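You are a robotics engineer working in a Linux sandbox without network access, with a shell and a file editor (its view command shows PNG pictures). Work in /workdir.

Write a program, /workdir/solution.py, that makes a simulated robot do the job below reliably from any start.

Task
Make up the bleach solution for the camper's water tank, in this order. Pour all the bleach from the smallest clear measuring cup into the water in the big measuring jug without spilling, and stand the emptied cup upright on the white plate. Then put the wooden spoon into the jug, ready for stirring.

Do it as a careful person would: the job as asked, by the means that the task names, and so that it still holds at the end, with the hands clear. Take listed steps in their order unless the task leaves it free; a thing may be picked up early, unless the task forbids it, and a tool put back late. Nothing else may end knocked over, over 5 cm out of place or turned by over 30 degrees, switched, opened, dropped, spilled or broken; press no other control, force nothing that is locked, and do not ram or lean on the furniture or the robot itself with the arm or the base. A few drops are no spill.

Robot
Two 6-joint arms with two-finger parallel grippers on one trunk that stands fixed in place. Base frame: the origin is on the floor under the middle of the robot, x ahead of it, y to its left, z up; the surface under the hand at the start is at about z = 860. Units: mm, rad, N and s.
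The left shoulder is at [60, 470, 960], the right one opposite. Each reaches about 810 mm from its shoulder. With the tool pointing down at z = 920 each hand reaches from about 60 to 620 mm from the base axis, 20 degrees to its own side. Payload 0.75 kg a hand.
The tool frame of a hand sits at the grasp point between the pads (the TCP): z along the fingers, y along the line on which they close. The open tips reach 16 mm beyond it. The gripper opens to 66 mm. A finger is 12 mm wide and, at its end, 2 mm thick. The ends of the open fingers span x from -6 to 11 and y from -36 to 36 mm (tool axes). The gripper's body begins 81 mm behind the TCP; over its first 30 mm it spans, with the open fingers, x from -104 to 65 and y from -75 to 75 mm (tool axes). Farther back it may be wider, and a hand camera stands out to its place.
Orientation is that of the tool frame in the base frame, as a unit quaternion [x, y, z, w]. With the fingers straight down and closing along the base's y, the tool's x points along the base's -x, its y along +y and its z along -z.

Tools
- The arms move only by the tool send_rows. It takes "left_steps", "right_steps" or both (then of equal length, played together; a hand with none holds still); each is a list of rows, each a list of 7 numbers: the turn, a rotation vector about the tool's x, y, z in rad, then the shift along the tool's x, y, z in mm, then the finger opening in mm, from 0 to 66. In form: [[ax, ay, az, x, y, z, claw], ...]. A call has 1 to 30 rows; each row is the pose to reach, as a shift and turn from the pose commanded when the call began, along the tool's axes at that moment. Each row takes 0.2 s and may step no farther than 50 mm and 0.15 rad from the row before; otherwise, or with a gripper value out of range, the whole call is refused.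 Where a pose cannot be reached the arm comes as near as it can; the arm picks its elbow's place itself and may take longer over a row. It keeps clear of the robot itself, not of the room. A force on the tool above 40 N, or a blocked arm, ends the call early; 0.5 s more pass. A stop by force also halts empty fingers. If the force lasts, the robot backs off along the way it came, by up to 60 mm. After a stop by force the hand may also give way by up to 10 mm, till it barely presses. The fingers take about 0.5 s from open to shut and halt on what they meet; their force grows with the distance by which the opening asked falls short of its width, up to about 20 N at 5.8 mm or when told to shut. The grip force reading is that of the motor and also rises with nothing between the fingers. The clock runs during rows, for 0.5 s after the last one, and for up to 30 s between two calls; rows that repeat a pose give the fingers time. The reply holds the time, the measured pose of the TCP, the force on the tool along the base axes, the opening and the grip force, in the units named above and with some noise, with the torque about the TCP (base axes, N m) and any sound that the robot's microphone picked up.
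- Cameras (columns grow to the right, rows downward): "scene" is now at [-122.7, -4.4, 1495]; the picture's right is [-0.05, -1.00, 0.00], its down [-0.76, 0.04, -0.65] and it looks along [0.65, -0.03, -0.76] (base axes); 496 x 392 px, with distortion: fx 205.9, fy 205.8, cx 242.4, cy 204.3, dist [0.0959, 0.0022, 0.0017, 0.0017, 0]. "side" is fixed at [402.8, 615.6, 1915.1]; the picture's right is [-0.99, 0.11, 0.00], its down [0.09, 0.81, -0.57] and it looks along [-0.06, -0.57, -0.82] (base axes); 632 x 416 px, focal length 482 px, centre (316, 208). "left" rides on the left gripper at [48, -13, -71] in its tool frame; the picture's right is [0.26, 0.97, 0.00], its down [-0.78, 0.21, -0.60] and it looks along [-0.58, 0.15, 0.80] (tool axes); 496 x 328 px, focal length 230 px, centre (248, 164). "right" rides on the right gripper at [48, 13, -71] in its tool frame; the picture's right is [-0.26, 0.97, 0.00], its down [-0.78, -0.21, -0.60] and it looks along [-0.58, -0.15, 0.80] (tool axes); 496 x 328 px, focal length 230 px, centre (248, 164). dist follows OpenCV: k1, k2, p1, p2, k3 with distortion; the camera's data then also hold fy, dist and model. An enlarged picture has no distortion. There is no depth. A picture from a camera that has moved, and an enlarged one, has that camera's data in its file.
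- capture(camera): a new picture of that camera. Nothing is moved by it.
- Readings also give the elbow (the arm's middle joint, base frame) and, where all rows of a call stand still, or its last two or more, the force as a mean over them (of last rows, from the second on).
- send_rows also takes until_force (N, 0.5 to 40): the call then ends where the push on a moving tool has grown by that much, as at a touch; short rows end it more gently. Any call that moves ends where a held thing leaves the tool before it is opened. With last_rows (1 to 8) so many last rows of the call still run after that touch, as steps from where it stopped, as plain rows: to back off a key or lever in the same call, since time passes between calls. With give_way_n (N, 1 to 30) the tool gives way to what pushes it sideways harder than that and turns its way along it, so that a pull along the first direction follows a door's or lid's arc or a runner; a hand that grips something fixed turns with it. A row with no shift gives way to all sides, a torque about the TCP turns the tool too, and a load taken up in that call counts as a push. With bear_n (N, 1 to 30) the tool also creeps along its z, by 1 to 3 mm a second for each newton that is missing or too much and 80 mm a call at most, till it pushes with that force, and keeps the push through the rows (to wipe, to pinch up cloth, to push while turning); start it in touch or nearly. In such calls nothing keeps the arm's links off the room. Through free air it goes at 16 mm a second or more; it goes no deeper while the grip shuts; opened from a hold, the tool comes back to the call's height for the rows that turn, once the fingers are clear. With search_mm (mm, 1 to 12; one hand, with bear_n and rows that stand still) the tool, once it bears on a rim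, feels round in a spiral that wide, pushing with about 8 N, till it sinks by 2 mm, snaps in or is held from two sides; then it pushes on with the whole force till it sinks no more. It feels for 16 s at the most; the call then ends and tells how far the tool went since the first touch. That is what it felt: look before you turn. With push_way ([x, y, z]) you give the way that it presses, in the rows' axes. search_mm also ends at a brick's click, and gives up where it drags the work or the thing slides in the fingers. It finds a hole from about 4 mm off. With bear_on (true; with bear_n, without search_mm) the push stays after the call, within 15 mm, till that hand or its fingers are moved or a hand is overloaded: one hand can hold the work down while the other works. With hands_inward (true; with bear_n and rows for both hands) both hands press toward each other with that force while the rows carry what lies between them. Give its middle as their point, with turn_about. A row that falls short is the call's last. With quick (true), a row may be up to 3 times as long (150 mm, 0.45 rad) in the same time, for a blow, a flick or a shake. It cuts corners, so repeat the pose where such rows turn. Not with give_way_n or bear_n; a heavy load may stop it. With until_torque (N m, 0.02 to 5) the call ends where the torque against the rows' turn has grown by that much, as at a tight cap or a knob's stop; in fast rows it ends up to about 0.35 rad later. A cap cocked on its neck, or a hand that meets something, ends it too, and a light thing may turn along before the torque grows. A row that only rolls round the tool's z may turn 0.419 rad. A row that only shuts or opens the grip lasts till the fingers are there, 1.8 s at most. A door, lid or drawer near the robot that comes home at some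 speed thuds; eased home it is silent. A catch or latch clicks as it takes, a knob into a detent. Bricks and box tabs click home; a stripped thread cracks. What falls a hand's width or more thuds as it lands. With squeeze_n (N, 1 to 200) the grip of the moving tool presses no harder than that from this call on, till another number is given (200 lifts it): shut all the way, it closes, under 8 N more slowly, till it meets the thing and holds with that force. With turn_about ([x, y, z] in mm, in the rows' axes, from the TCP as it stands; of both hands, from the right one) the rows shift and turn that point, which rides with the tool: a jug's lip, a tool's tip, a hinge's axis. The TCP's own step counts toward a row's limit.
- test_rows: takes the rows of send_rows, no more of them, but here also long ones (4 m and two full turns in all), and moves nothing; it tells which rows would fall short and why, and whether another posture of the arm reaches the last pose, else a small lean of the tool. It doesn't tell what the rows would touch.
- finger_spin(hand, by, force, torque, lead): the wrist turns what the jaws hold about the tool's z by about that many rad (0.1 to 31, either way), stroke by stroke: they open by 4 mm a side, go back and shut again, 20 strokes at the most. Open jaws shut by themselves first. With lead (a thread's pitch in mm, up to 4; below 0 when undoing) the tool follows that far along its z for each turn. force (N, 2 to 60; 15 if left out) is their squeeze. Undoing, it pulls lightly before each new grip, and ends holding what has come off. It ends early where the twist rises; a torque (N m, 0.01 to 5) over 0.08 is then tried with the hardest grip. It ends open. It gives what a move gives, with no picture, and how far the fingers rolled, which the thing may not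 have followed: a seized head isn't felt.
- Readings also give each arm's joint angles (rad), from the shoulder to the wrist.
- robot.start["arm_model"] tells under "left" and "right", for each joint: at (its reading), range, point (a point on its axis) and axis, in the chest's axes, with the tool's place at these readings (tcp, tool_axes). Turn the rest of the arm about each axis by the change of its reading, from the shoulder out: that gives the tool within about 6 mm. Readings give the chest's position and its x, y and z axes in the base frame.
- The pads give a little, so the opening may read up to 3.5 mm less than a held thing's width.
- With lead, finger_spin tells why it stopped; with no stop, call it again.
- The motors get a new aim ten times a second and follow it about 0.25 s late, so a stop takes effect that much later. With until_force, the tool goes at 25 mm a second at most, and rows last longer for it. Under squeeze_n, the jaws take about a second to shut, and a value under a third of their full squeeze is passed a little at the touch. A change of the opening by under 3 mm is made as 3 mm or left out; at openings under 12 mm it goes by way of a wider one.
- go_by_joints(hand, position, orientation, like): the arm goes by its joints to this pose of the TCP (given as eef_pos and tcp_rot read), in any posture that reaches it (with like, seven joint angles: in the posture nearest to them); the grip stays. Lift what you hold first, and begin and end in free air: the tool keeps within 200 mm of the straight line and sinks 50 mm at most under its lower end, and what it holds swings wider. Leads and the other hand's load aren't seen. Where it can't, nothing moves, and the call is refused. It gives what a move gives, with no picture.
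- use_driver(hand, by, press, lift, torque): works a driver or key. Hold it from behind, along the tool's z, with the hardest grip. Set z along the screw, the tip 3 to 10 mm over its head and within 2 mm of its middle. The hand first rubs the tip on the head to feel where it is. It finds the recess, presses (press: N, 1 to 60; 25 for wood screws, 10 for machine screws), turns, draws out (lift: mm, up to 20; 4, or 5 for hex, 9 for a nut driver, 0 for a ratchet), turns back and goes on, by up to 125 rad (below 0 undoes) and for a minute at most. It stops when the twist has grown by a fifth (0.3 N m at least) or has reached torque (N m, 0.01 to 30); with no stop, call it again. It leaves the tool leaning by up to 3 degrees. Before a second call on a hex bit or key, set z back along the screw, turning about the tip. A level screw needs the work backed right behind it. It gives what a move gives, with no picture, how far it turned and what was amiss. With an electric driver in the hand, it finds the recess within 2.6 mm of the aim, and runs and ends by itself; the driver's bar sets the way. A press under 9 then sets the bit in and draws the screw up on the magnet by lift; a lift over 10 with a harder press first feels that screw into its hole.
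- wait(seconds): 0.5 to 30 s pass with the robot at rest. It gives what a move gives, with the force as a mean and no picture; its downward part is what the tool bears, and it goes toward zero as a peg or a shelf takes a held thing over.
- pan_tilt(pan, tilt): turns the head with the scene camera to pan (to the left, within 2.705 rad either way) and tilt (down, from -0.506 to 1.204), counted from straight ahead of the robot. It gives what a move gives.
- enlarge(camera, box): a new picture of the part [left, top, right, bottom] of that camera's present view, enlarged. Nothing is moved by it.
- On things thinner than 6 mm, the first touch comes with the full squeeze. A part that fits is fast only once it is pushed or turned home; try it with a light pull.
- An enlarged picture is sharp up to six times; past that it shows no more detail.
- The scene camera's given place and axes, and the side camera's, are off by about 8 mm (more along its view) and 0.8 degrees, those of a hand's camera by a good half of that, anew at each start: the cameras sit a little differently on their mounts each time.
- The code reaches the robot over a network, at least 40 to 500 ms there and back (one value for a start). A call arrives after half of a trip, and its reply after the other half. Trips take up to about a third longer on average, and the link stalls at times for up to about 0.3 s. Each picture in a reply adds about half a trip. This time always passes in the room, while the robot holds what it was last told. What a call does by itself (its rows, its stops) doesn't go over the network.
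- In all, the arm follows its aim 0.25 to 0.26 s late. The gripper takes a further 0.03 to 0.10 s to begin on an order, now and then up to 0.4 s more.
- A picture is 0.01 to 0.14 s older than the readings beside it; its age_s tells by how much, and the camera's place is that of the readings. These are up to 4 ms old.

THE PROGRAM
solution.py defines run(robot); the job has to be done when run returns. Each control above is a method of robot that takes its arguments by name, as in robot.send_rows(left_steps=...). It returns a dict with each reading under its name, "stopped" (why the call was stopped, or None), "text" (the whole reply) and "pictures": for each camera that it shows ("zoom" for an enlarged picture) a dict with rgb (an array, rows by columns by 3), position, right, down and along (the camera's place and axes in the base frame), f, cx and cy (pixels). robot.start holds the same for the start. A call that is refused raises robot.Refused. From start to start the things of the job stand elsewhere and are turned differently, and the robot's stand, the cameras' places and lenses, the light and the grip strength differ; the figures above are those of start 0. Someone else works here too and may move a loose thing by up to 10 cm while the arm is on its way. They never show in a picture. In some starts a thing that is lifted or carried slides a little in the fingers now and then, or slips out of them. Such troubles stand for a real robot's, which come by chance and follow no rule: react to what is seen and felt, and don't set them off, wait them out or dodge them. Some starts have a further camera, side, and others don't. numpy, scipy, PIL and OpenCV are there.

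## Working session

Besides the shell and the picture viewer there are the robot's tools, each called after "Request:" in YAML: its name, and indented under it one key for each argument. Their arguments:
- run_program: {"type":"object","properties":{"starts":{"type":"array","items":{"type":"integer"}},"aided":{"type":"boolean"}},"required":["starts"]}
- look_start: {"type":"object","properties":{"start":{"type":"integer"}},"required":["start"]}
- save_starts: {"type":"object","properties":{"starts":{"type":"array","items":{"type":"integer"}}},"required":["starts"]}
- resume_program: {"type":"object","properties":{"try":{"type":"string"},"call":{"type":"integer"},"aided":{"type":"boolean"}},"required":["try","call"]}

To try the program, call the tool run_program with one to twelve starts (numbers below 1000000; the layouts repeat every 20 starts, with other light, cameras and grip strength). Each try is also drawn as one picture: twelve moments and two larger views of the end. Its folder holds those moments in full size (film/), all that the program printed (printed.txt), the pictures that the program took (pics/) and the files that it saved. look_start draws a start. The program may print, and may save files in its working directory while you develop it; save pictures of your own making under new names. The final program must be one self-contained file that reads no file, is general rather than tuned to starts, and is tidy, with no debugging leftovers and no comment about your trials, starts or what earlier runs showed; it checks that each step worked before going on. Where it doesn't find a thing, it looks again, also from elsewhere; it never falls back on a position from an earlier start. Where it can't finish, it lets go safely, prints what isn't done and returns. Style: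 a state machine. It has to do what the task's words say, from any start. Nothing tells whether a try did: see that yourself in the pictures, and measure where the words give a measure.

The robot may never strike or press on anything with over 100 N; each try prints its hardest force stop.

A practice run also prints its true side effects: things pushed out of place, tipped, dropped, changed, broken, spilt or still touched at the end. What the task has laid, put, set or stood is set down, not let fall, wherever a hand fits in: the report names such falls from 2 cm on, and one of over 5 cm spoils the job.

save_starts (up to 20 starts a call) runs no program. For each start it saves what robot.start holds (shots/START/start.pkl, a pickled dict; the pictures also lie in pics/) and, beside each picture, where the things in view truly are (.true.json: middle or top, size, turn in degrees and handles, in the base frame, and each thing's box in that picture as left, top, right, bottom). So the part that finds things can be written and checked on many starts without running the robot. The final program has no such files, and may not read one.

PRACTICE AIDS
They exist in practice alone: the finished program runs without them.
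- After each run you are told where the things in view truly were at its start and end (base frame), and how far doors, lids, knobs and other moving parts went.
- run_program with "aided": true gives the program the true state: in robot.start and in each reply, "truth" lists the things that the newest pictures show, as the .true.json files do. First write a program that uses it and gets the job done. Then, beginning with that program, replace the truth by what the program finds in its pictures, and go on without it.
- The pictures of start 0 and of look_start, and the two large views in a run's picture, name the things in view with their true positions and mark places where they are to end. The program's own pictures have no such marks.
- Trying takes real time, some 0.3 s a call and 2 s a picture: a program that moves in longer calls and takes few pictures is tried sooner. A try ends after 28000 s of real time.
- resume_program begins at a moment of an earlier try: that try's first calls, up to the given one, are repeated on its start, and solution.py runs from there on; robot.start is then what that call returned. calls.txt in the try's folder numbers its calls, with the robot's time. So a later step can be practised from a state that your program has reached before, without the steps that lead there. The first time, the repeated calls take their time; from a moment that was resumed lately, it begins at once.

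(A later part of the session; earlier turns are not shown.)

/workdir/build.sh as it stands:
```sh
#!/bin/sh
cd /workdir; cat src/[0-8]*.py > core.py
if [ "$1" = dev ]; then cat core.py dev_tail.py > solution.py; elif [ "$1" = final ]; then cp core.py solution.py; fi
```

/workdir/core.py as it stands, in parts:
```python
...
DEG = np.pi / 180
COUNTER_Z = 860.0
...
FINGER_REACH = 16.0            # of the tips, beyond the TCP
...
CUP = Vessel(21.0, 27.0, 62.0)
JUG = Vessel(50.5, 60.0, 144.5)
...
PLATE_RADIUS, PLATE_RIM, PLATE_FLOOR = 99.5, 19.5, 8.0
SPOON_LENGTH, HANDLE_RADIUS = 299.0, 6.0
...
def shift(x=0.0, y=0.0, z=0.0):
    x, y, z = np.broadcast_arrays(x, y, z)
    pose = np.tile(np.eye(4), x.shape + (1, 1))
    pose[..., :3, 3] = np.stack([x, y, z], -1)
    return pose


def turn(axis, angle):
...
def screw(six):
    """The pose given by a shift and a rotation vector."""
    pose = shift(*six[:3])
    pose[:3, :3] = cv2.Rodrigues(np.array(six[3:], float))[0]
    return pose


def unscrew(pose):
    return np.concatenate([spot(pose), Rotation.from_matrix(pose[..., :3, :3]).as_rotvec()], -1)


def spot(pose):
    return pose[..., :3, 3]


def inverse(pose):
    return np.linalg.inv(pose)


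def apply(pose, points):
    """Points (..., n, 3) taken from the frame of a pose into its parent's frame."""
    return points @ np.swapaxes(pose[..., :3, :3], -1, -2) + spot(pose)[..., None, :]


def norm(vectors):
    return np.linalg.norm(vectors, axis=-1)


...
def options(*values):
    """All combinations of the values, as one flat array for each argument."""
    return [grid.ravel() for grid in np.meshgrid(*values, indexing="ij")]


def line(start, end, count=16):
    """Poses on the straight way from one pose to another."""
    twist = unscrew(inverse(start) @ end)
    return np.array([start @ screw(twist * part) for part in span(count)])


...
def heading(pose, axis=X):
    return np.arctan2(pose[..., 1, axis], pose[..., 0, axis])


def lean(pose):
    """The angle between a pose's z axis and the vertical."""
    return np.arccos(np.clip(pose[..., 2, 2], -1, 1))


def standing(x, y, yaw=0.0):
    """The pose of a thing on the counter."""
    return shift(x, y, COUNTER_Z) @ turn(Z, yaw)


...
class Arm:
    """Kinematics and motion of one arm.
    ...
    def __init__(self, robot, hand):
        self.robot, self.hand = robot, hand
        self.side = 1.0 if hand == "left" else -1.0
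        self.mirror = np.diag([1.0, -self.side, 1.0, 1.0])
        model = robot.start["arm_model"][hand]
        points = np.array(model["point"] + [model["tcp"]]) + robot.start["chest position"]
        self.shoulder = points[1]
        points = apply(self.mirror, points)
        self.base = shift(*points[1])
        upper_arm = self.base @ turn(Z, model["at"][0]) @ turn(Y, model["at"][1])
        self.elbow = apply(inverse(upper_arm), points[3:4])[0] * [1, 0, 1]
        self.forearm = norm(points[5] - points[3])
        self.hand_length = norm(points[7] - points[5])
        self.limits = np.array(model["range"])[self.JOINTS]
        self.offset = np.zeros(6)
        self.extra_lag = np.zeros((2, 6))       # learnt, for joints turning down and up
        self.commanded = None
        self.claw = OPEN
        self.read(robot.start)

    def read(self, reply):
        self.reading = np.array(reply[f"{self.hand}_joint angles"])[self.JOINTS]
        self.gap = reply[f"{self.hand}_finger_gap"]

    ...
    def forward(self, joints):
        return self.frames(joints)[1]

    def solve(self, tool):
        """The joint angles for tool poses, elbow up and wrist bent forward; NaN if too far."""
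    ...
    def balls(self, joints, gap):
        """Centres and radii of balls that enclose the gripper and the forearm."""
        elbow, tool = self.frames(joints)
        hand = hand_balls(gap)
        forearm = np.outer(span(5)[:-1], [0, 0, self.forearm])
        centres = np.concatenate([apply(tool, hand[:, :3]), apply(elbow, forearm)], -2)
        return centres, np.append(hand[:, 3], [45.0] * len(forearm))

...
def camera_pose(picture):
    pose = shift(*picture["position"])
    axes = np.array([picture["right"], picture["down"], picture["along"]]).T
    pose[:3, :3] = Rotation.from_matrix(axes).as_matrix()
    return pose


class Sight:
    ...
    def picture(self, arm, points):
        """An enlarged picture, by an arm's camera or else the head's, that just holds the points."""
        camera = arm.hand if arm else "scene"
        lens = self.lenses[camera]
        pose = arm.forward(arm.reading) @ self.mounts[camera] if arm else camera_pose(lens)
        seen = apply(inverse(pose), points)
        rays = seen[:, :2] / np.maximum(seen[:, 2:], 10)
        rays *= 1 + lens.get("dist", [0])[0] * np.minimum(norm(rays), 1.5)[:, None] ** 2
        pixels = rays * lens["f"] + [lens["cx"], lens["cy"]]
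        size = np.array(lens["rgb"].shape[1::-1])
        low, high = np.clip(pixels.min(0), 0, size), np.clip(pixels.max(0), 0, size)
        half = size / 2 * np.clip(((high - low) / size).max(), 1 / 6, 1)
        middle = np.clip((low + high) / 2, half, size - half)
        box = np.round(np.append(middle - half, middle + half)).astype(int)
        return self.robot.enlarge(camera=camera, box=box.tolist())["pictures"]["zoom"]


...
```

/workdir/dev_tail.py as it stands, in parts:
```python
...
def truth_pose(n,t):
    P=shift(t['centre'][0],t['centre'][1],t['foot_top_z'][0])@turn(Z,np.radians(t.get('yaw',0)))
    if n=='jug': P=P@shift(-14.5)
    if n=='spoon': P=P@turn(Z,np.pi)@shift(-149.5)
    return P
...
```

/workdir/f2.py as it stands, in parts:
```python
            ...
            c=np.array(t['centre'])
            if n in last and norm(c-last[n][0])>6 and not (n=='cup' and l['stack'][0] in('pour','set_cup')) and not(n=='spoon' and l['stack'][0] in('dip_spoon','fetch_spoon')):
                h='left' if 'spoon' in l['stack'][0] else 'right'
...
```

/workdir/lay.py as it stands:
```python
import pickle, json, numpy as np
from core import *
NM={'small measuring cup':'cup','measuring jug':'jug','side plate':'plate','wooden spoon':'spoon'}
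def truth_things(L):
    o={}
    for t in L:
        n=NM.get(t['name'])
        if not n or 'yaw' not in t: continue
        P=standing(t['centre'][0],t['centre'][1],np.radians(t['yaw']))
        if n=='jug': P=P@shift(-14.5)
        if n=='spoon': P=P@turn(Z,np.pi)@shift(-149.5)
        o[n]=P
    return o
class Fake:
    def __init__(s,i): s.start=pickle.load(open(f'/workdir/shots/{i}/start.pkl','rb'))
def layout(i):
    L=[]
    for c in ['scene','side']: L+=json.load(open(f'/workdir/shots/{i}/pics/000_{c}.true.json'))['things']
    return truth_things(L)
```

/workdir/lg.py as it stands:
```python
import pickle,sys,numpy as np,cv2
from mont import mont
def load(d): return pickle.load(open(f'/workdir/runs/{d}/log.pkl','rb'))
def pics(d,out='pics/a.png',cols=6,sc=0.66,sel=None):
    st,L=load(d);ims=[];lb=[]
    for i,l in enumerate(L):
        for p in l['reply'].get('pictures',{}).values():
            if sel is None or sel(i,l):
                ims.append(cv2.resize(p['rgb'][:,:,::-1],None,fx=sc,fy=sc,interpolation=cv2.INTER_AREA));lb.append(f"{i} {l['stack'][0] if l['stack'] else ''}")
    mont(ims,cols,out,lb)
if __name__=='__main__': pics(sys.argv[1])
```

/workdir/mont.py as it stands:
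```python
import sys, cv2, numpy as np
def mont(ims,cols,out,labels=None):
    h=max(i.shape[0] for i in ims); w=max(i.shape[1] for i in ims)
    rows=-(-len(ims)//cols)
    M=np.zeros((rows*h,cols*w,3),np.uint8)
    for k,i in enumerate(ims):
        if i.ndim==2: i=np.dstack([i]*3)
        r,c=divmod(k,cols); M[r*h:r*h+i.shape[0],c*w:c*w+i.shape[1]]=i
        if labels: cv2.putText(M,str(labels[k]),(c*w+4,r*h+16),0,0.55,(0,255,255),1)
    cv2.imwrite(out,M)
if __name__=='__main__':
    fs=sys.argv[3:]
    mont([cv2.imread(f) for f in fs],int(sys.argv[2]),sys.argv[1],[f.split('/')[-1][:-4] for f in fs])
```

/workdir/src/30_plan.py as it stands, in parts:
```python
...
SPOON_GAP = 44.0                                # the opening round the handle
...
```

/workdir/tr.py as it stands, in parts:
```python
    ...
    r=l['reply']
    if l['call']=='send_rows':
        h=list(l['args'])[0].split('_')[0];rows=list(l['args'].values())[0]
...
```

```bash
cd /workdir && cat > src/20_match.py <<'E'

# ---------------------------------------------------------------------------- outlines in pictures

def cone(start, end, foot, rim, stretch=1.0):
    """A truncated cone between two points (x, z) of a thing: its frame and its two radii."""
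    x, z = np.subtract(end, start)
    frame = shift(start[0], 0, start[1]) @ turn(Y, np.arctan2(x, z))
    return frame @ np.diag([stretch, 1, np.hypot(x, z), 1]), foot, rim


SHAPES = {
    "cup": [cone((0, 0), (0, CUP.height), CUP.foot, CUP.rim)],
    "jug": [cone((0, 0), (0, JUG.height), JUG.foot, JUG.rim)],
    "handle and spout": [cone((60, 128), (88, 128), 7, 7), cone((93, 125), (90, 50), 7, 7),
                         cone((-38, 112), (-54, JUG.height), 20, 18)],
    "plate": [cone((0, 16), (0, PLATE_RIM), PLATE_RADIUS - 1, PLATE_RADIUS)],
    "spoon": [cone((88, HANDLE_RADIUS), (SPOON_LENGTH, HANDLE_RADIUS), HANDLE_RADIUS, HANDLE_RADIUS),
              cone((43, 2), (43, 12), 14, 24, stretch=1.8)],
}
# How brightness, yellowness and redness rise across a thing's edge, going outward;
# the last number weighs a step of brightness either way.
EDGE_TONES = {"fingers": (0.3, 0.0, 0.0, 0.0), "spoon": (0.0, 0.0, -1.2, 0.08)}
PALE_EDGE_TONES = (0.0, 1.0, 0.0, 0.6)
FINGER = [6.0, 0.25, 0.25, 2.0, 0.25, 16.0]


def outline(name, eye, count=14):
    """Anticlockwise loops (..., parts, points, 3) round a thing's parts, seen from eyes (..., 3)."""
    loops = []
    part = (np.arange(count) + 0.5) / count
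    for frame, foot, rim in SHAPES[name]:
        x, y, z = np.moveaxis(apply(inverse(frame), eye[..., None, :]), -1, 0)
        wall = np.arccos(np.clip((foot + (rim - foot) * z) / (np.hypot(x, y) + 1e-6), -1, 1))
        near, far = wall * (2 * part - 1), wall + 2 * (np.pi - wall) * part
        angles = np.concatenate([np.where(z > 0, near, -far), wall + 0 * part,
                                 np.where(z > 1, far, -near), -wall + 0 * part], -1) + np.arctan2(y, x)
        side = np.where(wall <= 0, 1, np.where(wall >= np.pi, 0, part))
        heights = np.concatenate([0 * side, side, 1 + 0 * side, side[..., ::-1]], -1)
        radii = foot + (rim - foot) * heights
        loops.append(apply(frame, np.stack([radii * np.cos(angles), radii * np.sin(angles), heights], -1)))
    return np.stack(loops, -3)


def finger_outline(gap, length=30.0, count=8):
    """The outline of the two fingers' ends as the hand's camera sees them, in the tool frame."""
    half, near, far, thick, thicken, reach = FINGER
    corners = np.array([(half + near * length, thick + thicken * length, reach - length), (half, thick, reach),
                        (half, 0, reach), (-half, 0, reach), (-half - far * length, 0, reach - length)])
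    part = (np.arange(count)[:, None] + 0.5) / count
    edge = np.vstack([corners[i] + part * (corners[i + 1] - corners[i]) for i in (0, 2, 3)]) + [0, gap / 2, 0]
    return np.array([edge, edge[::-1] * [1, -1, 1]])


class View:
    """One picture, in which outlines are matched.  Poses and points are in the camera's frame."""

    def __init__(self, picture):
        self.focal, self.centre = picture["f"], np.array([picture["cx"], picture["cy"]])
        red, green, blue = np.moveaxis(np.log(picture["rgb"].astype(np.float32) + 20), -1, 0)
        self.tones = np.dstack([(red + green + blue) / 3, (red + green) / 2 - blue, red - green])
        self.depth = np.full(red.shape, np.inf, np.float32)
        self.slopes = {}

    def project(self, points):
        return self.focal * points[..., :2] / np.maximum(points[..., 2:], 8) + self.centre

    def sample(self, image, pixels):
        """An image's values at pixels; 0 outside it."""
        flat = pixels.reshape(-1, 2).astype(np.float32) - 0.5
        rows = np.resize(flat, (len(flat) // 512 + 1, 512, 2))
        values = cv2.remap(image, rows, None, cv2.INTER_LINEAR).reshape(-1, *image.shape[2:])
        return values[:len(flat)].reshape(pixels.shape[:-1] + image.shape[2:])

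    def hide_behind(self, bodies):
        """Take it that nothing is seen behind these convex bodies, each (points, depth)."""
        self.depth[:] = 1e5
        for points, depth in sorted(bodies, key=lambda body: -body[1]):
            if (points[:, Z] > 8).any():
                hull = cv2.convexHull(np.clip(self.project(points), -5000, 5000).astype(np.int32))
                cv2.fillConvexPoly(self.depth, hull, float(depth))
        self.depth = cv2.erode(self.depth, np.ones((5, 5)), borderValue=0)

    def trace(self, loops):
        """Pixels, outward normals, shares of the whole length, and visibility along outlines."""
        pixels = self.project(loops)
        tangents = np.gradient(pixels, axis=-2)
        lengths = norm(tangents) + 1e-6
        normals = tangents[..., ::-1] * [-1, 1] / lengths[..., None]
        lengths = lengths * np.maximum(loops[..., Z], 8)
        seen = (self.sample(self.depth, pixels) > loops[..., Z]) & (loops[..., Z] > 15)
        return pixels, normals, lengths / lengths.sum((-1, -2), keepdims=True), seen

    def contrast(self, name, pixels, normals, blur):
        """The height of the step, of the kind that the thing makes, across the normals."""
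        *signed, either = EDGE_TONES.get(name, PALE_EDGE_TONES)
        blur = round(float(np.clip(blur, 1.0, 8.0)) * 2) / 2
        if (name, blur) not in self.slopes:
            layers = np.dstack([self.tones @ np.float32(signed), self.tones[..., 0] * either])
            layers = cv2.GaussianBlur(layers, (0, 0), blur) * 2.5 * np.hypot(blur, 0.8)
            self.slopes[name, blur] = np.dstack(np.gradient(layers, axis=(1, 0))).astype(np.float32)
        slopes = self.sample(self.slopes[name, blur], pixels)
        across = slopes[..., :2] * normals[..., :1] + slopes[..., 2:] * normals[..., 1:]
        along = slopes[..., :2] * normals[..., 1:] - slopes[..., 2:] * normals[..., :1]
        return np.maximum(across[..., 0] + np.abs(across[..., 1]) - np.abs(along).sum(-1), 0)

    def merit(self, name, loops, blur):
        """Positive where the visible part of an outline lies on fitting edges, negative where not."""
        pixels, normals, shares, seen = self.trace(loops)
        support = edge_weight(self.contrast(name, pixels, normals, blur))
        return (shares * seen * (support - 0.4)).sum((-1, -2)), (shares * seen).sum((-1, -2))

    def merits(self, name, poses, step):
        """The merits of many poses of a thing that lie about `step` mm apart."""
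        blur = 0.4 * step * self.focal / np.median(norm(spot(poses)))
        return np.concatenate([
            self.merit(name, apply(some[:, None], outline(name, spot(inverse(some)), 6)), blur)[0]
            for some in np.array_split(poses, len(poses) // 2000 + 1)])

    def fit(self, name, loops_from, pivot, pose, slack):
        """Move a pose about a pivot, by about `slack`, till its outline lies on the edges."""
        rest, six = inverse(pivot) @ pose, np.zeros(6)
        scale = self.focal / max(norm(spot(pivot)), 60)
        for reach in np.maximum(scale * np.array([9, 6, 4, 2.5, 1.5]), 2.5):
            points = loops_from(spot(inverse(pose)))
            pixels, normals, shares, seen = self.trace(apply(pose, points))
            steps = np.linspace(-1, 1, 41)
            probes = pixels[..., None, :] + reach * steps[:, None] * normals[..., None, :]
            contrast = self.contrast(name, probes, normals[..., None, :], reach / 6)
            best = (contrast * np.exp(-steps**2 / 2)).argmax(-1)
            weights = shares * seen * edge_weight(contrast.max(-1)) * (best % 40 > 0)
            edges = Edges(self, points, pixels + reach * steps[best][..., None] * normals, normals,
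                          np.sqrt(12 * weights), max(reach / 3, 0.6 + 0.3 * scale))
            six = least_squares(lambda six: np.append(six / slack, edges.misfit(pivot @ screw(six) @ rest)),
                                six, x_scale=slack, max_nfev=8).x
            pose = pivot @ screw(six) @ rest
        merit, seen = self.merit(name, apply(pose, loops_from(spot(inverse(pose)))), 0.6 * scale)
        return Match(pose, edges, merit, seen)


def edge_weight(contrast):
    return contrast**2 / (contrast**2 + 0.06**2)


Match = namedtuple("Match", "pose edges merit seen")


class Edges(namedtuple("Edges", "view points pixels normals weights spread")):
    """Outline points of a thing, paired with the edges found for them in a view."""

    def misfit(self, pose):
        """The weighted distances from the edges; far ones count for little."""
        off = ((self.view.project(apply(pose, self.points)) - self.pixels) * self.normals).sum(-1)
        return (self.weights * np.sign(off) * np.sqrt(np.log1p((off / self.spread) ** 2))).ravel()
E
git init -q 2>/dev/null; mv src/20_sight.py src/25_sight.py; ./build.sh
cat > c1.py <<'E'
# finger shape calibration
from lg import *
from lay import *
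import core
np.set_printoptions(suppress=True,linewidth=200,precision=2)
data=[]
for i in range(20):
    F=Fake(i)
    for h in('right','left'):
        a=Arm(F,h);p=F.start['pictures'][h]
        T=shift(*F.start[h+'_eef_pos']);T[:3,:3]=Rotation.from_quat(F.start[h+'_tcp_rot']).as_matrix()
        v=View(p);v.hide_behind([]);data.append((v,inverse(camera_pose(p))@T,a.gap,p))
slack=np.array([4,4,4,.4*DEG,.4*DEG,.4*DEG])
for it in range(4):
    M=[v.fit('fingers',lambda e:finger_outline(g),P,P,slack) for v,P,g,p in data]
    ok=[k for k,m in enumerate(M) if m.merit>.35]
    def res(x):
        core.FINGER[:]=x[:6];r=[]
        for j,k in enumerate(ok):
            six=x[6+6*j:12+6*j];e=M[k].edges._replace(points=finger_outline(data[k][2]))
            r+=[six/slack,e.misfit(data[k][1]@screw(six))]
        return np.concatenate(r+[[(x[5]-16)*2,(x[3]-2)*2]])
    x0=np.r_[core.FINGER,np.concatenate([unscrew(inverse(data[k][1])@M[k].pose) for k in ok])]
    x=least_squares(res,x0,max_nfev=6,x_scale=np.r_[1,.05,.05,1,.05,1,np.tile(slack,len(ok))]).x;core.FINGER[:]=x[:6]
    S=x[6:].reshape(-1,6)/[1,1,1,DEG,DEG,DEG]
    print(len(ok),x[:6],S.mean(0),S.std(0),np.mean([M[k].merit for k in ok]))
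print(np.array([m.merit for m in M]))
ims=[]
for (v,P,g,p),m in list(zip(data,M))[:6]:
    im=cv2.resize((255*(p['rgb'][:,:,::-1]/255)**.6).astype(np.uint8),None,fx=1.3,fy=1.3,interpolation=cv2.INTER_CUBIC)
    px,n,_,_=v.trace(apply(m.pose,finger_outline(g,60)))
    for u,nn in zip(px.reshape(-1,2),n.reshape(-1,2)): cv2.line(im,tuple((u*1.3).astype(int)),tuple((u*1.3+5*nn).astype(int)),(0,0,255),1)
    ims.append(im)
mont(ims,3,'pics/a.png')
E
rm -rf .git; time python3 c1.py
```

```text
16 [ 4.83  0.25  0.19  1.88  0.3  16.32] [ 0.52  0.54  1.27 -0.05  0.    0.03] [2.25 3.4  2.42 0.06 0.02 0.07] 0.36297672945987586
38 [ 4.82  0.24  0.17  1.81  0.32 15.68] [ 2.35 -0.08 -0.54  0.01  0.01 -0.01] [3.38 3.07 4.49 0.11 0.02 0.1 ] 0.5111459466087709
38 [ 4.82  0.24  0.17  1.78  0.33 15.69] [ 2.35 -0.08 -0.53  0.01  0.01 -0.01] [3.39 3.08 4.5  0.1  0.02 0.1 ] 0.5152349132187105
38 [ 4.83  0.24  0.17  1.78  0.33 15.69] [ 2.35 -0.08 -0.53  0.01  0.01 -0.01] [3.39 3.09 4.51 0.11 0.03 0.1 ] 0.5157914835686797
[0.52 0.51 0.48 0.54 0.52 0.55 0.51 0.48 0.48 0.52 0.51 0.1  0.51 0.49 0.52 0.53 0.52 0.52 0.51 0.54 0.15 0.5  0.52 0.52 0.49 0.53 0.48 0.53 0.5  0.53 0.53 0.54 0.51 0.51 0.53 0.53 0.51 0.53 0.54
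 0.48]
real	0m18.441s
user	0m21.614s
sys	0m0.548s
```

View /workdir/pics/a.png

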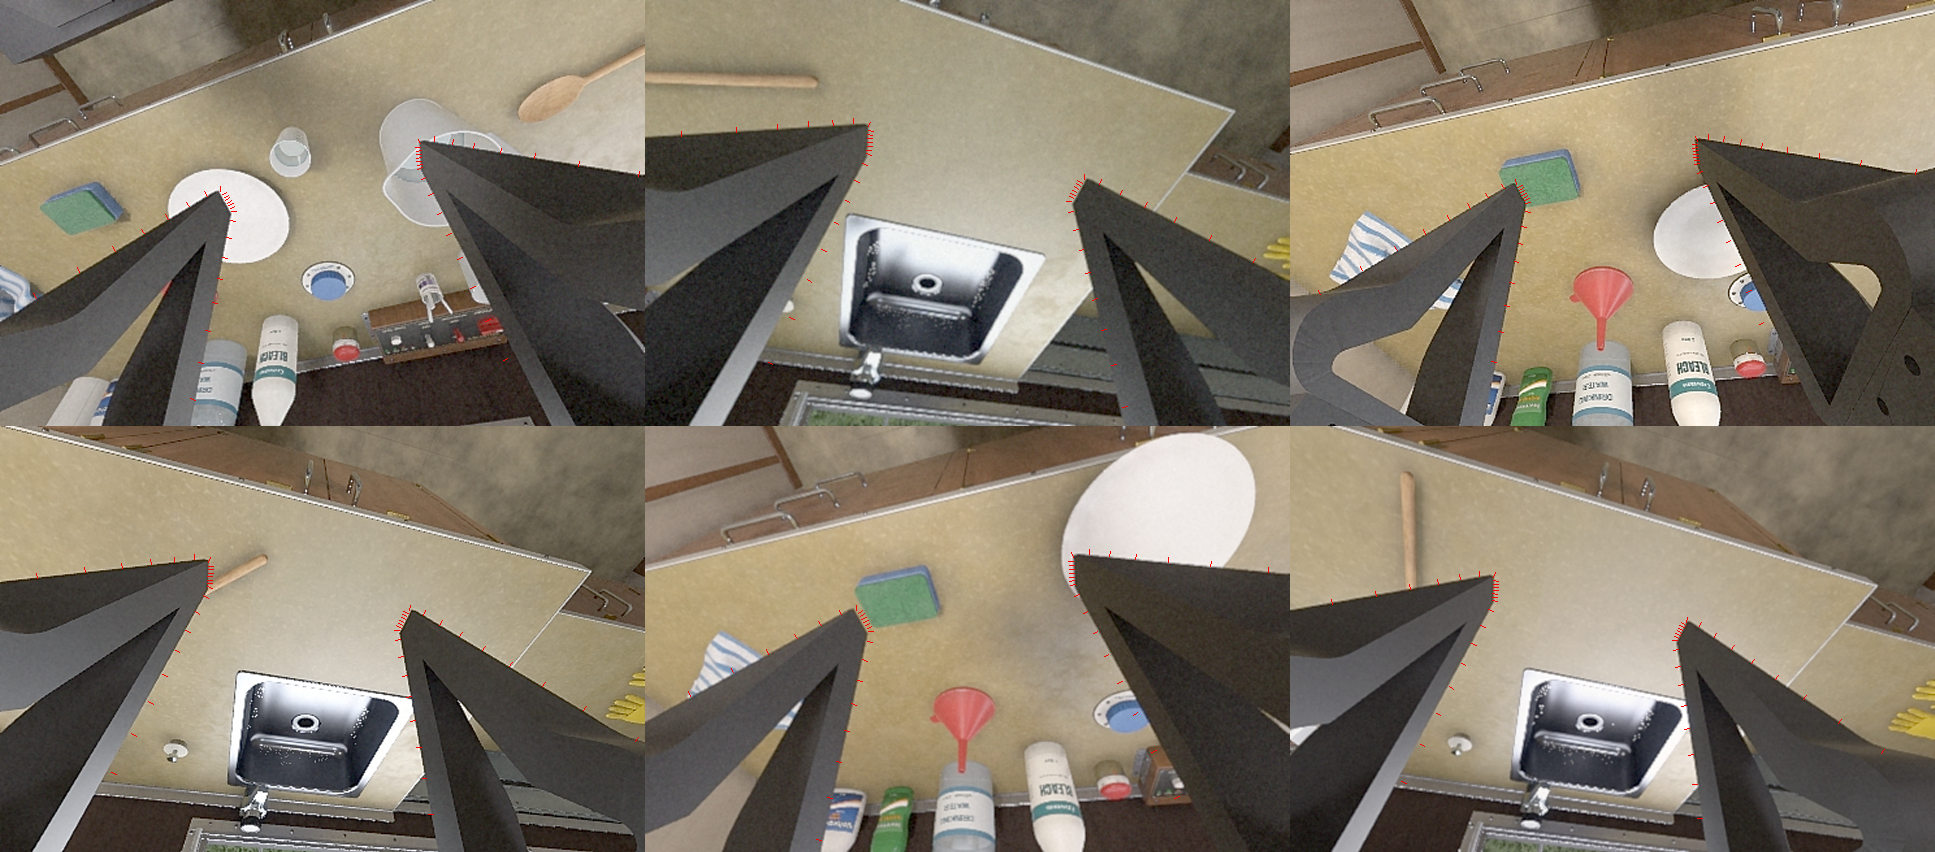

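```bash
cd /workdir && python3 - <<'E'
s=open('src/20_match.py').read()
a=s.index('def finger_outline');b=s.index('class View')
s=s[:a]+'''def finger_corners(gap, back):
    """The corners of the finger on the +y side, so far back from its tip, in the tool frame."""
    near, far, thick = 7.2 + 0.24 * back, -2.5 - 0.17 * back, 1.8 + 0.33 * back
    return np.array([(near, thick, 0), (near, 0, 0), (far, 0, 0), (far, thick, 0)]) + [0, gap / 2, FINGER_REACH - back]


def finger_outline(gap):
    """The outline of the two fingers' ends as the hand's camera sees them, in the tool frame."""
    tip, root = finger_corners(gap, 0.0), finger_corners(gap, 30.0)
    part = (np.arange(8)[:, None] + 0.5) / 8
    edge = np.vstack([start + part * (end - start) for start, end in [(root[0], tip[0]), tip[1:3], (tip[2], root[2])]])
    return np.array([edge, edge[::-1] * [1, -1, 1]])


'''+s[b:]
s=s.replace('FINGER = [6.0, 0.25, 0.25, 2.0, 0.25, 16.0]\n','')
open('src/20_match.py','w').write(s)
E
cat > src/25_sight.py <<'E'


# ---------------------------------------------------------------------------- sight

SEEN, MOVED, MISSING, HIDDEN = "seen", "moved", "missing", "hidden"
SOMEONES_REACH = 130.0          # how far from its known place a thing is looked for


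def sigmas(x, y, z, *degrees):
    return np.array([x, y, z, *np.multiply(degrees, DEG)])


def camera_pose(picture):
    pose = shift(*picture["position"])
    axes = np.array([picture["right"], picture["down"], picture["along"]]).T
    pose[:3, :3] = Rotation.from_matrix(axes).as_matrix()
    return pose


def middle(name):
    """The pose of a thing's middle in its own frame."""
    return shift(SPOON_LENGTH / 2 if name == "spoon" else 0.0)


def hull_points(name):
    """For each part of a thing, points round its two ends."""
    ring = np.array([(np.cos(angle), np.sin(angle), 0) for angle in np.arange(16) * np.pi / 8])
    return [apply(frame, np.vstack([foot * ring, rim * ring + [0, 0, 1]])) for frame, foot, rim in SHAPES[name]]


def around(points, radius):
    return (points[..., None, :] + radius * np.vstack([np.eye(3), -np.eye(3)])).reshape(-1, 3)


def peaks(merits, poses, count):
    """The best few poses that are not close to a better one."""
    marks = apply(poses, np.array([[0.0, 0, 0], [0, 0, 60], [150, 0, 0]]))
    found = []
    while len(found) < count and merits.max() > 0:
        found.append(poses[merits.argmax()])
        merits = np.where(norm(marks - marks[merits.argmax()]).max(-1) < 22, 0, merits)
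    return found


class Sight:
    """What the pictures tell of the things, the cameras and the arms.

    It is a Kalman filter whose state has a row of six small corrections for each camera's
    mount, for each arm's joint readings and for each thing's pose.
    """
    ROWS = {name: row for row, name in enumerate(
        ["scene", "right", "left", "right joints", "left joints", "cup", "jug", "plate", "spoon"])}

    def __init__(self, robot, arms):
        self.robot, self.arms = robot, arms
        self.lenses = dict(robot.start["pictures"])
        self.mounts = {arm: inverse(arm.forward(arm.reading)) @ camera_pose(self.lenses[arm.hand]) for arm in arms}
        self.postures = {arm: arm.reading for arm in arms}
        self.anchors = {}               # name: (the arm that holds it or None, pivot, pose from there)
        self.yaws = DEG * np.arange(0, 360, 6)
        self.yaw_votes = np.zeros(len(self.yaws))
        self.state = np.zeros((len(self.ROWS), 6))
        self.covariance = np.eye(self.state.size)
        self.reset("scene", sigmas(7, 7, 9, 0.6, 0.6, 0.6))
        for arm in arms:
            self.reset(arm.hand, sigmas(3.5, 3.5, 4.5, 0.4, 0.4, 0.4))
            self.reset(f"{arm.hand} joints", DEG * np.array([1.0, 1.0, 1.0, 2.5, 2.5, 3.0]))

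    # -- the filter

    def block(self, name):
        return slice(6 * self.ROWS[name], 6 * self.ROWS[name] + 6)

    def reset(self, name, spread):
        self.state[self.ROWS[name]] = 0
        self.covariance[self.block(name)] = self.covariance[:, self.block(name)] = 0
        self.loosen(name, spread)

    def loosen(self, name, spread):
        self.covariance[self.block(name), self.block(name)] += np.diag(spread**2)

    def absorb(self, match, predict, limit=np.inf):
        """Correct the state by a match, unless that is more of a surprise than the limit."""
        root = np.linalg.cholesky(self.covariance + 1e-12 * np.eye(self.state.size))

        def moved(units):
            return self.state + (root @ units).reshape(self.state.shape)

        seen = match.pose
        units = np.zeros(self.state.size)
        twists = 1e-3 * np.eye(6) * [1, 1, 1, 0.01, 0.01, 0.01]
        misfit = match.edges.misfit(seen)
        slopes = np.array([(match.edges.misfit(seen @ screw(six)) - misfit) / six.sum() for six in twists]).T
        for _ in range(2):
            off = [unscrew(inverse(seen) @ predict(moved(units + nudge)))
                   for nudge in np.vstack([0 * units, 0.01 * np.eye(len(units))])]
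            gains = slopes @ (np.array(off[1:]) - off[0]).T / 0.01
            errors = misfit + slopes @ off[0] - gains @ units
            information = np.eye(len(units)) + gains.T @ gains
            units = -np.linalg.solve(information, gains.T @ errors)
        self.surprise = norm(units) ** 2 + norm(errors + gains @ units) ** 2 - norm(misfit) ** 2
        if self.surprise > limit:
            return False
        self.state = moved(units)
        self.covariance = root @ np.linalg.solve(information, root.T)
        for arm in self.arms:
            arm.offset = self.state[self.ROWS[f"{arm.hand} joints"]].copy()
        return True

    def tool(self, arm, state):
        return arm.forward(arm.reading + state[self.ROWS[f"{arm.hand} joints"]]) if arm else np.eye(4)

    def mount(self, arm, state):
        return self.mounts[arm] @ screw(state[self.ROWS[arm.hand]])

    def eye(self, arm, picture, state):
        """The true pose of an arm's camera, or else of the head's."""
        if arm:
            return self.tool(arm, state) @ self.mount(arm, state)
        return camera_pose(picture) @ screw(state[self.ROWS["scene"]])

    def pose(self, name, state=None):
        state = self.state if state is None else state
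        arm, pivot, rest = self.anchors[name]
        return self.tool(arm, state) @ pivot @ screw(state[self.ROWS[name]]) @ rest

    # -- what is where

    def put(self, name, pose, doubt=20.0):
        """Take a thing to rest at about this pose."""
        self.anchors[name] = None, pose @ middle(name), inverse(middle(name))
        self.reset(name, sigmas(doubt, doubt, 0.7, 0.3, 0.3, 8 if name == "spoon" else 0.1))

    def take(self, name, arm, hold):
        """Take a thing to be in a hand, at about this pose in the tool frame."""
        self.anchors[name] = arm, np.eye(4), hold
        self.reset(name, sigmas(8, 1.5, 8, 3, 10, 3))

    def hold(self, name):
        return inverse(self.anchors[name][0].tool) @ self.pose(name)

    @property
    def things(self):
        """The poses of the things that rest somewhere."""
        found = {name: self.pose(name) for name, (arm, _, _) in self.anchors.items() if not arm}
        if "jug" in found:
            found["jug"] = shift(*spot(found["jug"])) @ turn(Z, self.yaws[self.yaw_votes.argmax()])
        return found

    # -- looking

    def turn_head(self, pan, tilt):
        self.robot.pan_tilt(pan=pan, tilt=tilt)
        self.lenses["scene"] = self.robot.capture(camera="scene")["pictures"]["scene"]

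    def picture(self, arm, points):
        """An enlarged picture, by an arm's camera or else the head's, that just holds the points."""
        camera = arm.hand if arm else "scene"
        lens = self.lenses[camera]
        seen = apply(inverse(self.eye(arm, lens, self.state)), points)
        rays = seen[:, :2] / np.maximum(seen[:, 2:], 10)
        rays *= 1 + lens.get("dist", [0])[0] * np.minimum(norm(rays), 1.5)[:, None] ** 2
        pixels = rays * lens["f"] + [lens["cx"], lens["cy"]]
        size = np.array(lens["rgb"].shape[1::-1])
        low, high = np.clip(pixels.min(0), 0, size), np.clip(pixels.max(0), 0, size)
        half = size / 2 * np.clip(((high - low) / size).max(), 1 / 6, 1)
        centre = np.clip((low + high) / 2, half, size - half)
        box = np.round(np.append(centre - half, centre + half)).astype(int)
        return self.robot.enlarge(camera=camera, box=box.tolist())["pictures"]["zoom"]

    def look(self, names, arm=None):
        """Look again at known things; tells for each whether it is SEEN, MOVED, MISSING or HIDDEN."""
        points = [around(apply(self.pose(name), part), SOMEONES_REACH) for name in names for part in hull_points(name)]
        if arm:
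            points.append(around(spot(arm.tool), 70))
        return self.study(self.picture(arm, np.vstack(points)), arm, names)

    def study(self, picture, arm, names):
        view = self.prepare(picture, arm)
        return {name: self.find(view, picture, arm, name, *self.guesses(name)) for name in names}

    def prepare(self, picture, arm):
        """The view of a picture; the fingers in it calibrate the mount of a hand's camera."""
        view = View(picture)
        for each in self.arms:
            travel = np.abs(each.reading - self.postures[each]).max()
            self.loosen(f"{each.hand} joints", DEG * np.sqrt(travel) * np.array([0.15, 0.2, 0.2, 0.35, 0.35, 0.35]))
            self.postures[each] = each.reading
        doubt = np.sqrt(np.trace(self.covariance[self.block(arm.hand), self.block(arm.hand)])) if arm else 0
        if doubt > 1.5 and arm.gap > SPOON_GAP - 4 and all(holder is not arm for holder, _, _ in self.anchors.values()):
            view.hide_behind([])
            loops = finger_outline(arm.gap)
            poses = inverse(self.mount(arm, self.state)) @ shift(*options(*[np.arange(-10, 11, 2.5)] * 3))
            pose = poses[view.merit("fingers", apply(poses[:, None], loops), 3.0)[0].argmax()]
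            match = view.fit("fingers", lambda eye: loops, pose, pose, sigmas(3, 3, 3, 0.4, 0.4, 0.4))
            if match.merit > 0.33:
                self.absorb(match, lambda state: inverse(self.mount(arm, state)), 25)
        return view

    def guesses(self, name):
        """Poses that a known thing may have got to, and the distance between them."""
        arm, pose = self.anchors[name][0], self.pose(name)
        if arm:
            x, z, angle = options(np.arange(-24, 25, 4), np.arange(-24, 25, 4), DEG * np.arange(-32, 33, 4))
            return arm.tool @ shift(x, 0, z) @ turn(Y, angle) @ self.hold(name), 4.0
        offsets = np.arange(-SOMEONES_REACH, SOMEONES_REACH + 1, 6.5)
        x, y, yaw = options(offsets, offsets, DEG * np.arange(-30, 31, 5) if name == "spoon" else [0.0])
        return pose @ middle(name) @ shift(x, y) @ turn(Z, yaw) @ inverse(middle(name)), 6.5

    def occluders(self, arm, to_camera, but):
        """Convex bodies (points and depth, in the camera's frame) that may hide a thing."""
        parts = [apply(self.pose(name), part) for name in self.anchors
                 if name != but and name != "plate" for part in hull_points(name)]
        for each in self.arms:
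            if each is not arm:
                centres, radii = each.balls(each.joints, each.gap)
                parts += [around(centre, 1.3 * radius + 6) for centre, radius in zip(centres, radii)]
        bodies = [(apply(to_camera, part), apply(to_camera, part)[:, Z].mean()) for part in parts]
        if arm:
            finger = np.vstack([finger_corners(arm.gap, back) for back in (0.0, 72.0)])
            bodies += [(apply(to_camera @ arm.tool, finger * [1, side, 1]), 0.0) for side in (-1, 1)]
        return bodies

    def find(self, view, picture, arm, name, guesses, step):
        """Find a thing in a view, where it is expected or else among the guesses."""
        to_camera = inverse(self.eye(arm, picture, self.state))
        view.hide_behind(self.occluders(arm, to_camera, name))
        holder = self.anchors[name][0] if name in self.anchors else None

        def fitted(pose):
            if holder:
                pivot, slack = to_camera @ holder.tool, sigmas(8, 3, 8, 4, 10, 4)
            else:
                pivot, slack = pose @ middle(name), sigmas(12, 12, 8, 2, 2, 5 if name == "spoon" else 0.1)
            return view.fit(name, lambda eye: outline(name, eye), pivot, pose, slack)

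        def predict(state):
            return inverse(self.eye(arm, picture, state)) @ self.pose(name, state)

        guesses = to_camera @ guesses
        matches = [fitted(pose) for pose in peaks(view.merits(name, guesses, step), guesses, 3)]
        best = max(matches, key=lambda match: match.merit, default=None)
        known = fitted(predict(self.state)) if name in self.anchors else None
        self.debug = dict(known=known, best=best, matches=matches, view=view)
        self.surprise = np.nan
        if known and (not best or known.merit > best.merit - 0.05):
            best = known
        if not best or best.merit < max(0.22 * best.seen, 0.07):
            return MISSING if not known or known.seen > 0.6 else HIDDEN
        if known and not holder:
            self.loosen(name, sigmas(0.7, 0.7, 0, 0, 0, 0.3 if name == "spoon" else 0))
        if known and self.absorb(best, predict, 20):
            result = SEEN
        elif best.merit < 0.16:
            return MISSING if not known or known.seen > 0.6 else HIDDEN
        else:
            pose = inverse(to_camera) @ best.pose
            if holder:
                self.take(name, holder, inverse(holder.tool) @ pose)
            else:
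                level = self.pose(name) if known else shift(z=COUNTER_Z)
                centre = spot(pose @ middle(name))
                self.put(name, shift(centre[X], centre[Y], spot(level)[Z]) @ turn(Z, heading(pose))
                         @ inverse(middle(name)), 40.0)
            first = self.surprise
            self.absorb(best, predict)
            self.surprise = first, self.surprise
            result = MOVED
        if name == "jug":
            self.vote_on_yaw(view, arm, inverse(self.eye(arm, picture, self.state)), result)
        return result

    def vote_on_yaw(self, view, arm, to_camera, result):
        """Weigh each way that the jug may be turned by what shows of its handle and spout."""
        jug = to_camera @ shift(*spot(self.pose("jug")))
        view.hide_behind(self.occluders(arm, to_camera, "jug") + [(apply(jug, hull_points("jug")[0]), 0.0)])
        self.yaw_votes *= 0.3 if result == MOVED else 1.0
        self.yaw_votes += view.merits("handle and spout", jug @ turn(Z, self.yaws), 5.0)

    def survey(self, names, region, arm=None):
        """Search a region (x from, x to, y from, y to) of the counter afresh for things."""
        corners = np.stack(options(region[:2], region[2:], [COUNTER_Z, COUNTER_Z + 60]), -1)
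        return self.search(self.picture(arm, corners), arm, names, region)

    def search(self, picture, arm, names, region):
        view = self.prepare(picture, arm)
        found = {}
        for name in names:
            step, yaws = (11.0, DEG * np.arange(0, 360, 6)) if name == "spoon" else (6.0, [0.0])
            x, y, yaw = options(np.arange(*region[:2], step), np.arange(*region[2:], step), yaws)
            found[name] = self.find(view, picture, arm, name, standing(x, y, yaw) @ inverse(middle(name)), step)
        return found
E
./build.sh
cat > rp.py <<'E'
# replay logged pictures through Sight
import sys,time
from lg import *
from lay import *
np.set_printoptions(suppress=True,linewidth=200,precision=0)
def tpose(n,t):
    P=shift(t['centre'][0],t['centre'][1],t['foot_top_z'][0])@turn(Z,np.radians(t.get('yaw',0)))
    if n=='jug': P=P@shift(-14.5)
    if n=='spoon': P=P@turn(Z,np.pi)@shift(-149.5)
    return P
def draw(im,v,name,pose,col):
    px,n,sh,seen=v.trace(apply(pose,outline(name,spot(inverse(pose)))))
    for u,s in zip(px.reshape(-1,2),seen.ravel()):
        if np.abs(u).max()<2000: cv2.circle(im,tuple(np.round(u-.5).astype(int)),1,col if s else (120,60,0),-1 if s else 0)
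def replay(d,verbose=True,out=None):
    st,L=load(d)
    class F: start=st
    A={h:Arm(F,h) for h in('right','left')};S=Sight(F,list(A.values()));ims=[];lb=[];ns=0;rows=[]
    for i,l in enumerate(L):
        r=l['reply']
        if 'right_joint angles' in r:
            for a in A.values(): a.read(r)
        if l['call']=='send_rows' and l['stack'][-2]=='grip' :
            h=list(l['args'])[0].split('_')[0];n='cup' if h=='right' else 'spoon';claw=list(l['args'].values())[0][0][6]
            if claw==0 and A[h].gap>5: S.take(n,A[h],inverse(A[h].tool)@S.pose(n))
            elif claw>0 and S.anchors[n][0]:
                P=S.pose(n)
                if l['stack'][0]=='dip_spoon': del S.anchors[n]
                else: S.put(n,shift(*spot(P)[:2],860+6*(n=='cup'))@turn(Z,heading(P)))
        if l['call']!='enlarge': continue
        p=r['pictures']['zoom'];arm=A.get(l['args']['camera']);note=l['note']
        if note=='survey':
            names,reg=[(['plate','jug','cup'],(230,760,-560,130)),(['jug','spoon'],(230,760,-130,560))][ns];ns+=1
        else:
            names=note[1] if note[0]=='look' else [note[1]]
            if note[0]=='held' and not arm: continue
            if note[0]=='held' and note[1]=='cup' and l['stack'][0]=='pour': names=names+['jug']
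        im=p['rgb'][:,:,::-1].copy();v=S.prepare(p,arm)
        for n in names:
            t0=time.time()
            if note=='survey': res=S.search(p,arm,[n],reg)[n]
            elif n in S.anchors: res=S.find(v,p,arm,n,*S.guesses(n))
            else: continue
            D=S.debug;e=''
            if n in S.anchors:
                t=l['truth'].get(n);P=S.things.get(n,S.pose(n))
                if S.anchors[n][0]:
                    e='true-est %s hold %s'%(np.array(t['centre'])-spot(P@(shift(z=31) if n=='cup' else shift(149.5,0,8))),spot(S.hold(n)@(shift(z=39) if n=='cup' else shift(205,0,6))))+' tilt %.0f/%s'%(lean(P)/DEG,t.get('tilt'))
                elif t and 'foot_top_z' in t:
                    T=tpose(n,t);e='err %s'%(spot(P@middle(n))-spot(T@middle(n)))+(' yaw %.0f'%(np.angle(np.exp(1j*(heading(P)-heading(T))))/DEG) if n in('jug','spoon') else '')
                C=inverse(S.eye(arm,p,S.state));draw(im,D['view'],n,C@P,(0,0,255) if res in(SEEN,MOVED) else (255,0,255))
                if n=='jug': D['view'].hide_behind([]);draw(im,D['view'],'handle and spout',C@P,(0,160,0))
            k=D['known'];rows.append((d,i,n,l['args']['camera'],res,k and k.merit,k and k.seen,[m.merit for m in D['matches']],S.surprise,e))
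            if verbose: print(i,l['args']['camera'][0],n,res,'k %.2f/%.2f'%(k.merit,k.seen) if k else '',' '.join('%.2f'%m.merit for m in D['matches']),'chi',np.round(S.surprise),e)
        ims.append(cv2.resize(im,None,fx=.8,fy=.8,interpolation=cv2.INTER_AREA));lb.append(i)
    if verbose: print((S.state/[1,1,1,DEG,DEG,DEG])[:3].round(1).tolist(),(S.state[3:5]/DEG).round(1).tolist())
    if out: mont(ims[:25],5,out,lb);mont(ims[25:50] or ims[:1],5,out.replace('.png','2.png'),lb[25:] or None)
    return rows
if __name__=='__main__': replay(sys.argv[1],out='pics/a.png')
E
time python3 rp.py 005_start3
```

```text
4 s plate moved  0.59 -0.06 -0.12 chi [nan  0.] err [-22.  -8.  -0.]
4 s jug moved  0.30 0.08 0.06 chi [nan  0.] err [-14. -10.  -0.] yaw -2
4 s cup moved  0.52 0.23 0.17 chi [nan  0.] err [-18.  -9.   0.]
5 s jug seen k 0.33/1.00 0.33 0.00 -0.04 chi 0.0 err [-13. -10.  -0.] yaw -2
5 s spoon moved  0.38 0.38 0.13 chi [nan  0.] err [-14.  -8.  -0.] yaw -1
7 s cup seen k 0.53/1.00 0.53 0.19 0.12 chi 0.0 err [-17.  -9.   0.]
7 s jug seen k 0.33/1.00 0.33 chi 0.0 err [-12.  -9.  -0.] yaw -14
7 s plate seen k 0.59/1.00 0.59 -0.12 chi 1.0 err [-21.  -7.   0.]
8 r cup seen k 0.54/1.00 0.54 chi 2.0 err [-11. -10.  -0.]
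8 r jug seen k 0.14/0.64 0.14 0.00 0.01 chi 1.0 err [ -4. -10.  -0.] yaw -14
8 r plate hidden k 0.00/0.00  chi nan err [-12.  -7.   0.]
10 s cup seen k 0.13/0.25 0.13 0.11 0.08 chi 0.0 err [-8. -9.  0.]
10 s jug seen k 0.26/0.83 0.26 -0.07 0.00 chi 1.0 err [-5. -9. -0.] yaw -14
11 r cup seen k 0.47/1.00 0.47 0.02 0.13 chi 3.0 err [-3. -6. -0.]
11 r jug hidden k 0.05/0.10 0.07 0.07 0.05 chi nan err [-0. -6.  0.] yaw -14
13 s cup seen k 0.10/0.19 0.10 0.05 0.05 chi 0.0 err [-3. -6. -0.]
14 r cup seen k 0.44/1.00 0.44 0.10 0.16 chi 2.0 err [-0. -5. -0.]
16 s cup seen k 0.07/0.13 0.09 0.07 0.05 chi 0.0 err [-2. -6. -0.]
17 r cup seen k 0.37/0.87 0.37 0.01 0.04 chi 8.0 err [ 1. -5. -0.]
20 r cup missing k -0.15/0.80  chi nan true-est [ 2. 15.  0.] hold [ -4. -11.   6.] tilt 0/0
22 s jug seen k 0.34/0.87 0.34 chi 1.0 err [ 2. -5.  0.] yaw -14
24 s jug seen k 0.23/0.70 0.23 chi 0.0 err [ 2. -5.  0.] yaw -14
26 r cup missing k -0.19/0.74  chi nan true-est [-7. 12.  1.] hold [ -4. -11.   6.] tilt 3/3
26 r jug hidden k 0.02/0.13 0.03 0.01 0.05 chi nan err [ 2. -5.  0.] yaw -14
29 r cup missing k -0.05/0.80 -0.06 0.02 0.04 chi nan true-est [-7.  4. -8.] hold [ -4. -11.   6.] tilt 50/51
29 r jug hidden k 0.03/0.07 -0.02 -0.02 0.01 chi nan err [ 2. -5.  0.] yaw -14
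32 r cup missing k -0.10/0.81 0.07 -0.04 -0.03 chi nan true-est [-1. -4. -6.] hold [ -4. -11.   6.] tilt 95/97
32 r jug seen k 0.11/0.52 0.01 -0.02 0.03 chi 2.0 err [ 3. -5.  0.] yaw -14
35 r cup missing k -0.05/0.81 -0.11 -0.05 0.00 chi nan true-est [ 1. -4. -1.] hold [ -4. -11.   6.] tilt 118/119
35 r jug hidden k -0.01/0.20 -0.01 0.00 -0.02 chi nan err [ 3. -5.  0.] yaw -14
39 s plate seen k 0.33/0.56 0.33 0.04 0.03 chi 1.0 err [-2. -4.  0.]
42 s plate seen k 0.42/0.70 0.42 0.01 -0.07 chi 0.0 err [-2. -4.  0.]
44 r cup missing k -0.24/0.82  chi nan true-est [-9.  8.  0.] hold [ -4. -11.   6.] tilt 3/5
47 r cup missing k -0.20/0.79  chi nan true-est [-8.  8.  0.] hold [ -4. -11.   6.] tilt 2/3
50 s cup seen k 0.23/1.00 0.23 0.04 -0.11 chi 0.0 err [-2. -3. -0.]
51 r cup seen k 0.38/1.00 0.38 0.01 -0.12 chi 3.0 err [ 2. -3. -0.]
53 s cup missing k 0.20/1.00 0.20 chi nan err [ 2. -3. -0.]
53 s plate seen k 0.59/1.00 0.59 -0.13 chi 1.0 err [ 3. -3.  0.]
54 r cup seen k 0.32/1.00  chi 1.0 err [ 4. -3. -0.]
54 r plate seen k 0.40/0.72 0.40 -0.08 -0.11 chi 0.0 err [ 4. -3.  0.]
56 s cup missing k 0.16/1.00 0.16 -0.08 chi nan err [ 4. -4. -0.]
56 s plate seen k 0.59/1.00 0.59 -0.11 chi 0.0 err [ 4. -4.  0.]
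58 s spoon seen k 0.36/1.00 0.36 0.10 0.08 chi 1.0 err [ 4. -5. -0.] yaw 0
58 s jug seen k 0.33/1.00 0.33 chi 0.0 err [ 7. -4.  0.] yaw -14
59 l spoon seen k 0.19/0.61 0.21 0.17 0.13 chi 0.0 err [ 3. -4. -0.] yaw 0
59 l jug seen k 0.28/0.50 0.28 0.08 0.20 chi 1.0 err [ 5. -3.  0.] yaw -14
61 s spoon seen k 0.33/1.00 0.33 0.09 0.08 chi 1.0 err [ 3. -3. -0.] yaw 0
62 l spoon seen k 0.12/0.29 0.11 0.11 0.08 chi 1.0 err [ 2. -3. -0.] yaw 0
64 s spoon seen k 0.26/0.77 0.26 0.14 0.04 chi 1.0 err [ 2. -3. -0.] yaw 0
65 l spoon seen k 0.08/0.19 0.10 0.09 0.08 chi 1.0 err [ 1. -2. -0.] yaw 0
67 s spoon seen k 0.22/0.73 0.22 0.02 0.11 chi 1.0 err [ 2. -2. -0.] yaw 1
68 l spoon seen k 0.11/0.24 0.11 0.10 0.07 chi 1.0 err [ 1. -2. -0.] yaw 1
72 l spoon hidden k 0.03/0.08 -0.02 0.01 0.00 chi nan true-est [-1.  3.  0.] hold [ 4. -3. 11.] tilt 0/2
74 s jug seen k 0.22/0.62 0.22 -0.03 -0.04 chi 0.0 err [ 4. -1.  0.] yaw -14
76 l spoon hidden k 0.03/0.09 0.01 -0.01 0.00 chi nan true-est [-4.  1.  5.] hold [ 4. -3. 11.] tilt 97/99
80 l spoon hidden k 0.03/0.09 0.00 0.02 0.05 chi nan true-est [-4.  0.  4.] hold [ 4. -3. 11.] tilt 99/100
85 s jug seen k 0.36/1.00 0.36 chi 0.0 err [ 4. -1.  0.] yaw -14
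[[0.5, -12.0, 8.1, 0.3, -0.7, -0.5], [-2.2, -0.2, 5.5, 0.3, -0.1, 0.1], [3.2, -0.6, 0.7, 0.0, 0.2, -0.1]] [[0.7, -0.6, 0.6, -2.0, -1.6, -1.1], [-0.0, 0.1, -0.1, 0.7, -0.8, 1.2]]
real	0m12.996s
user	0m12.979s
sys	0m0.192s
```

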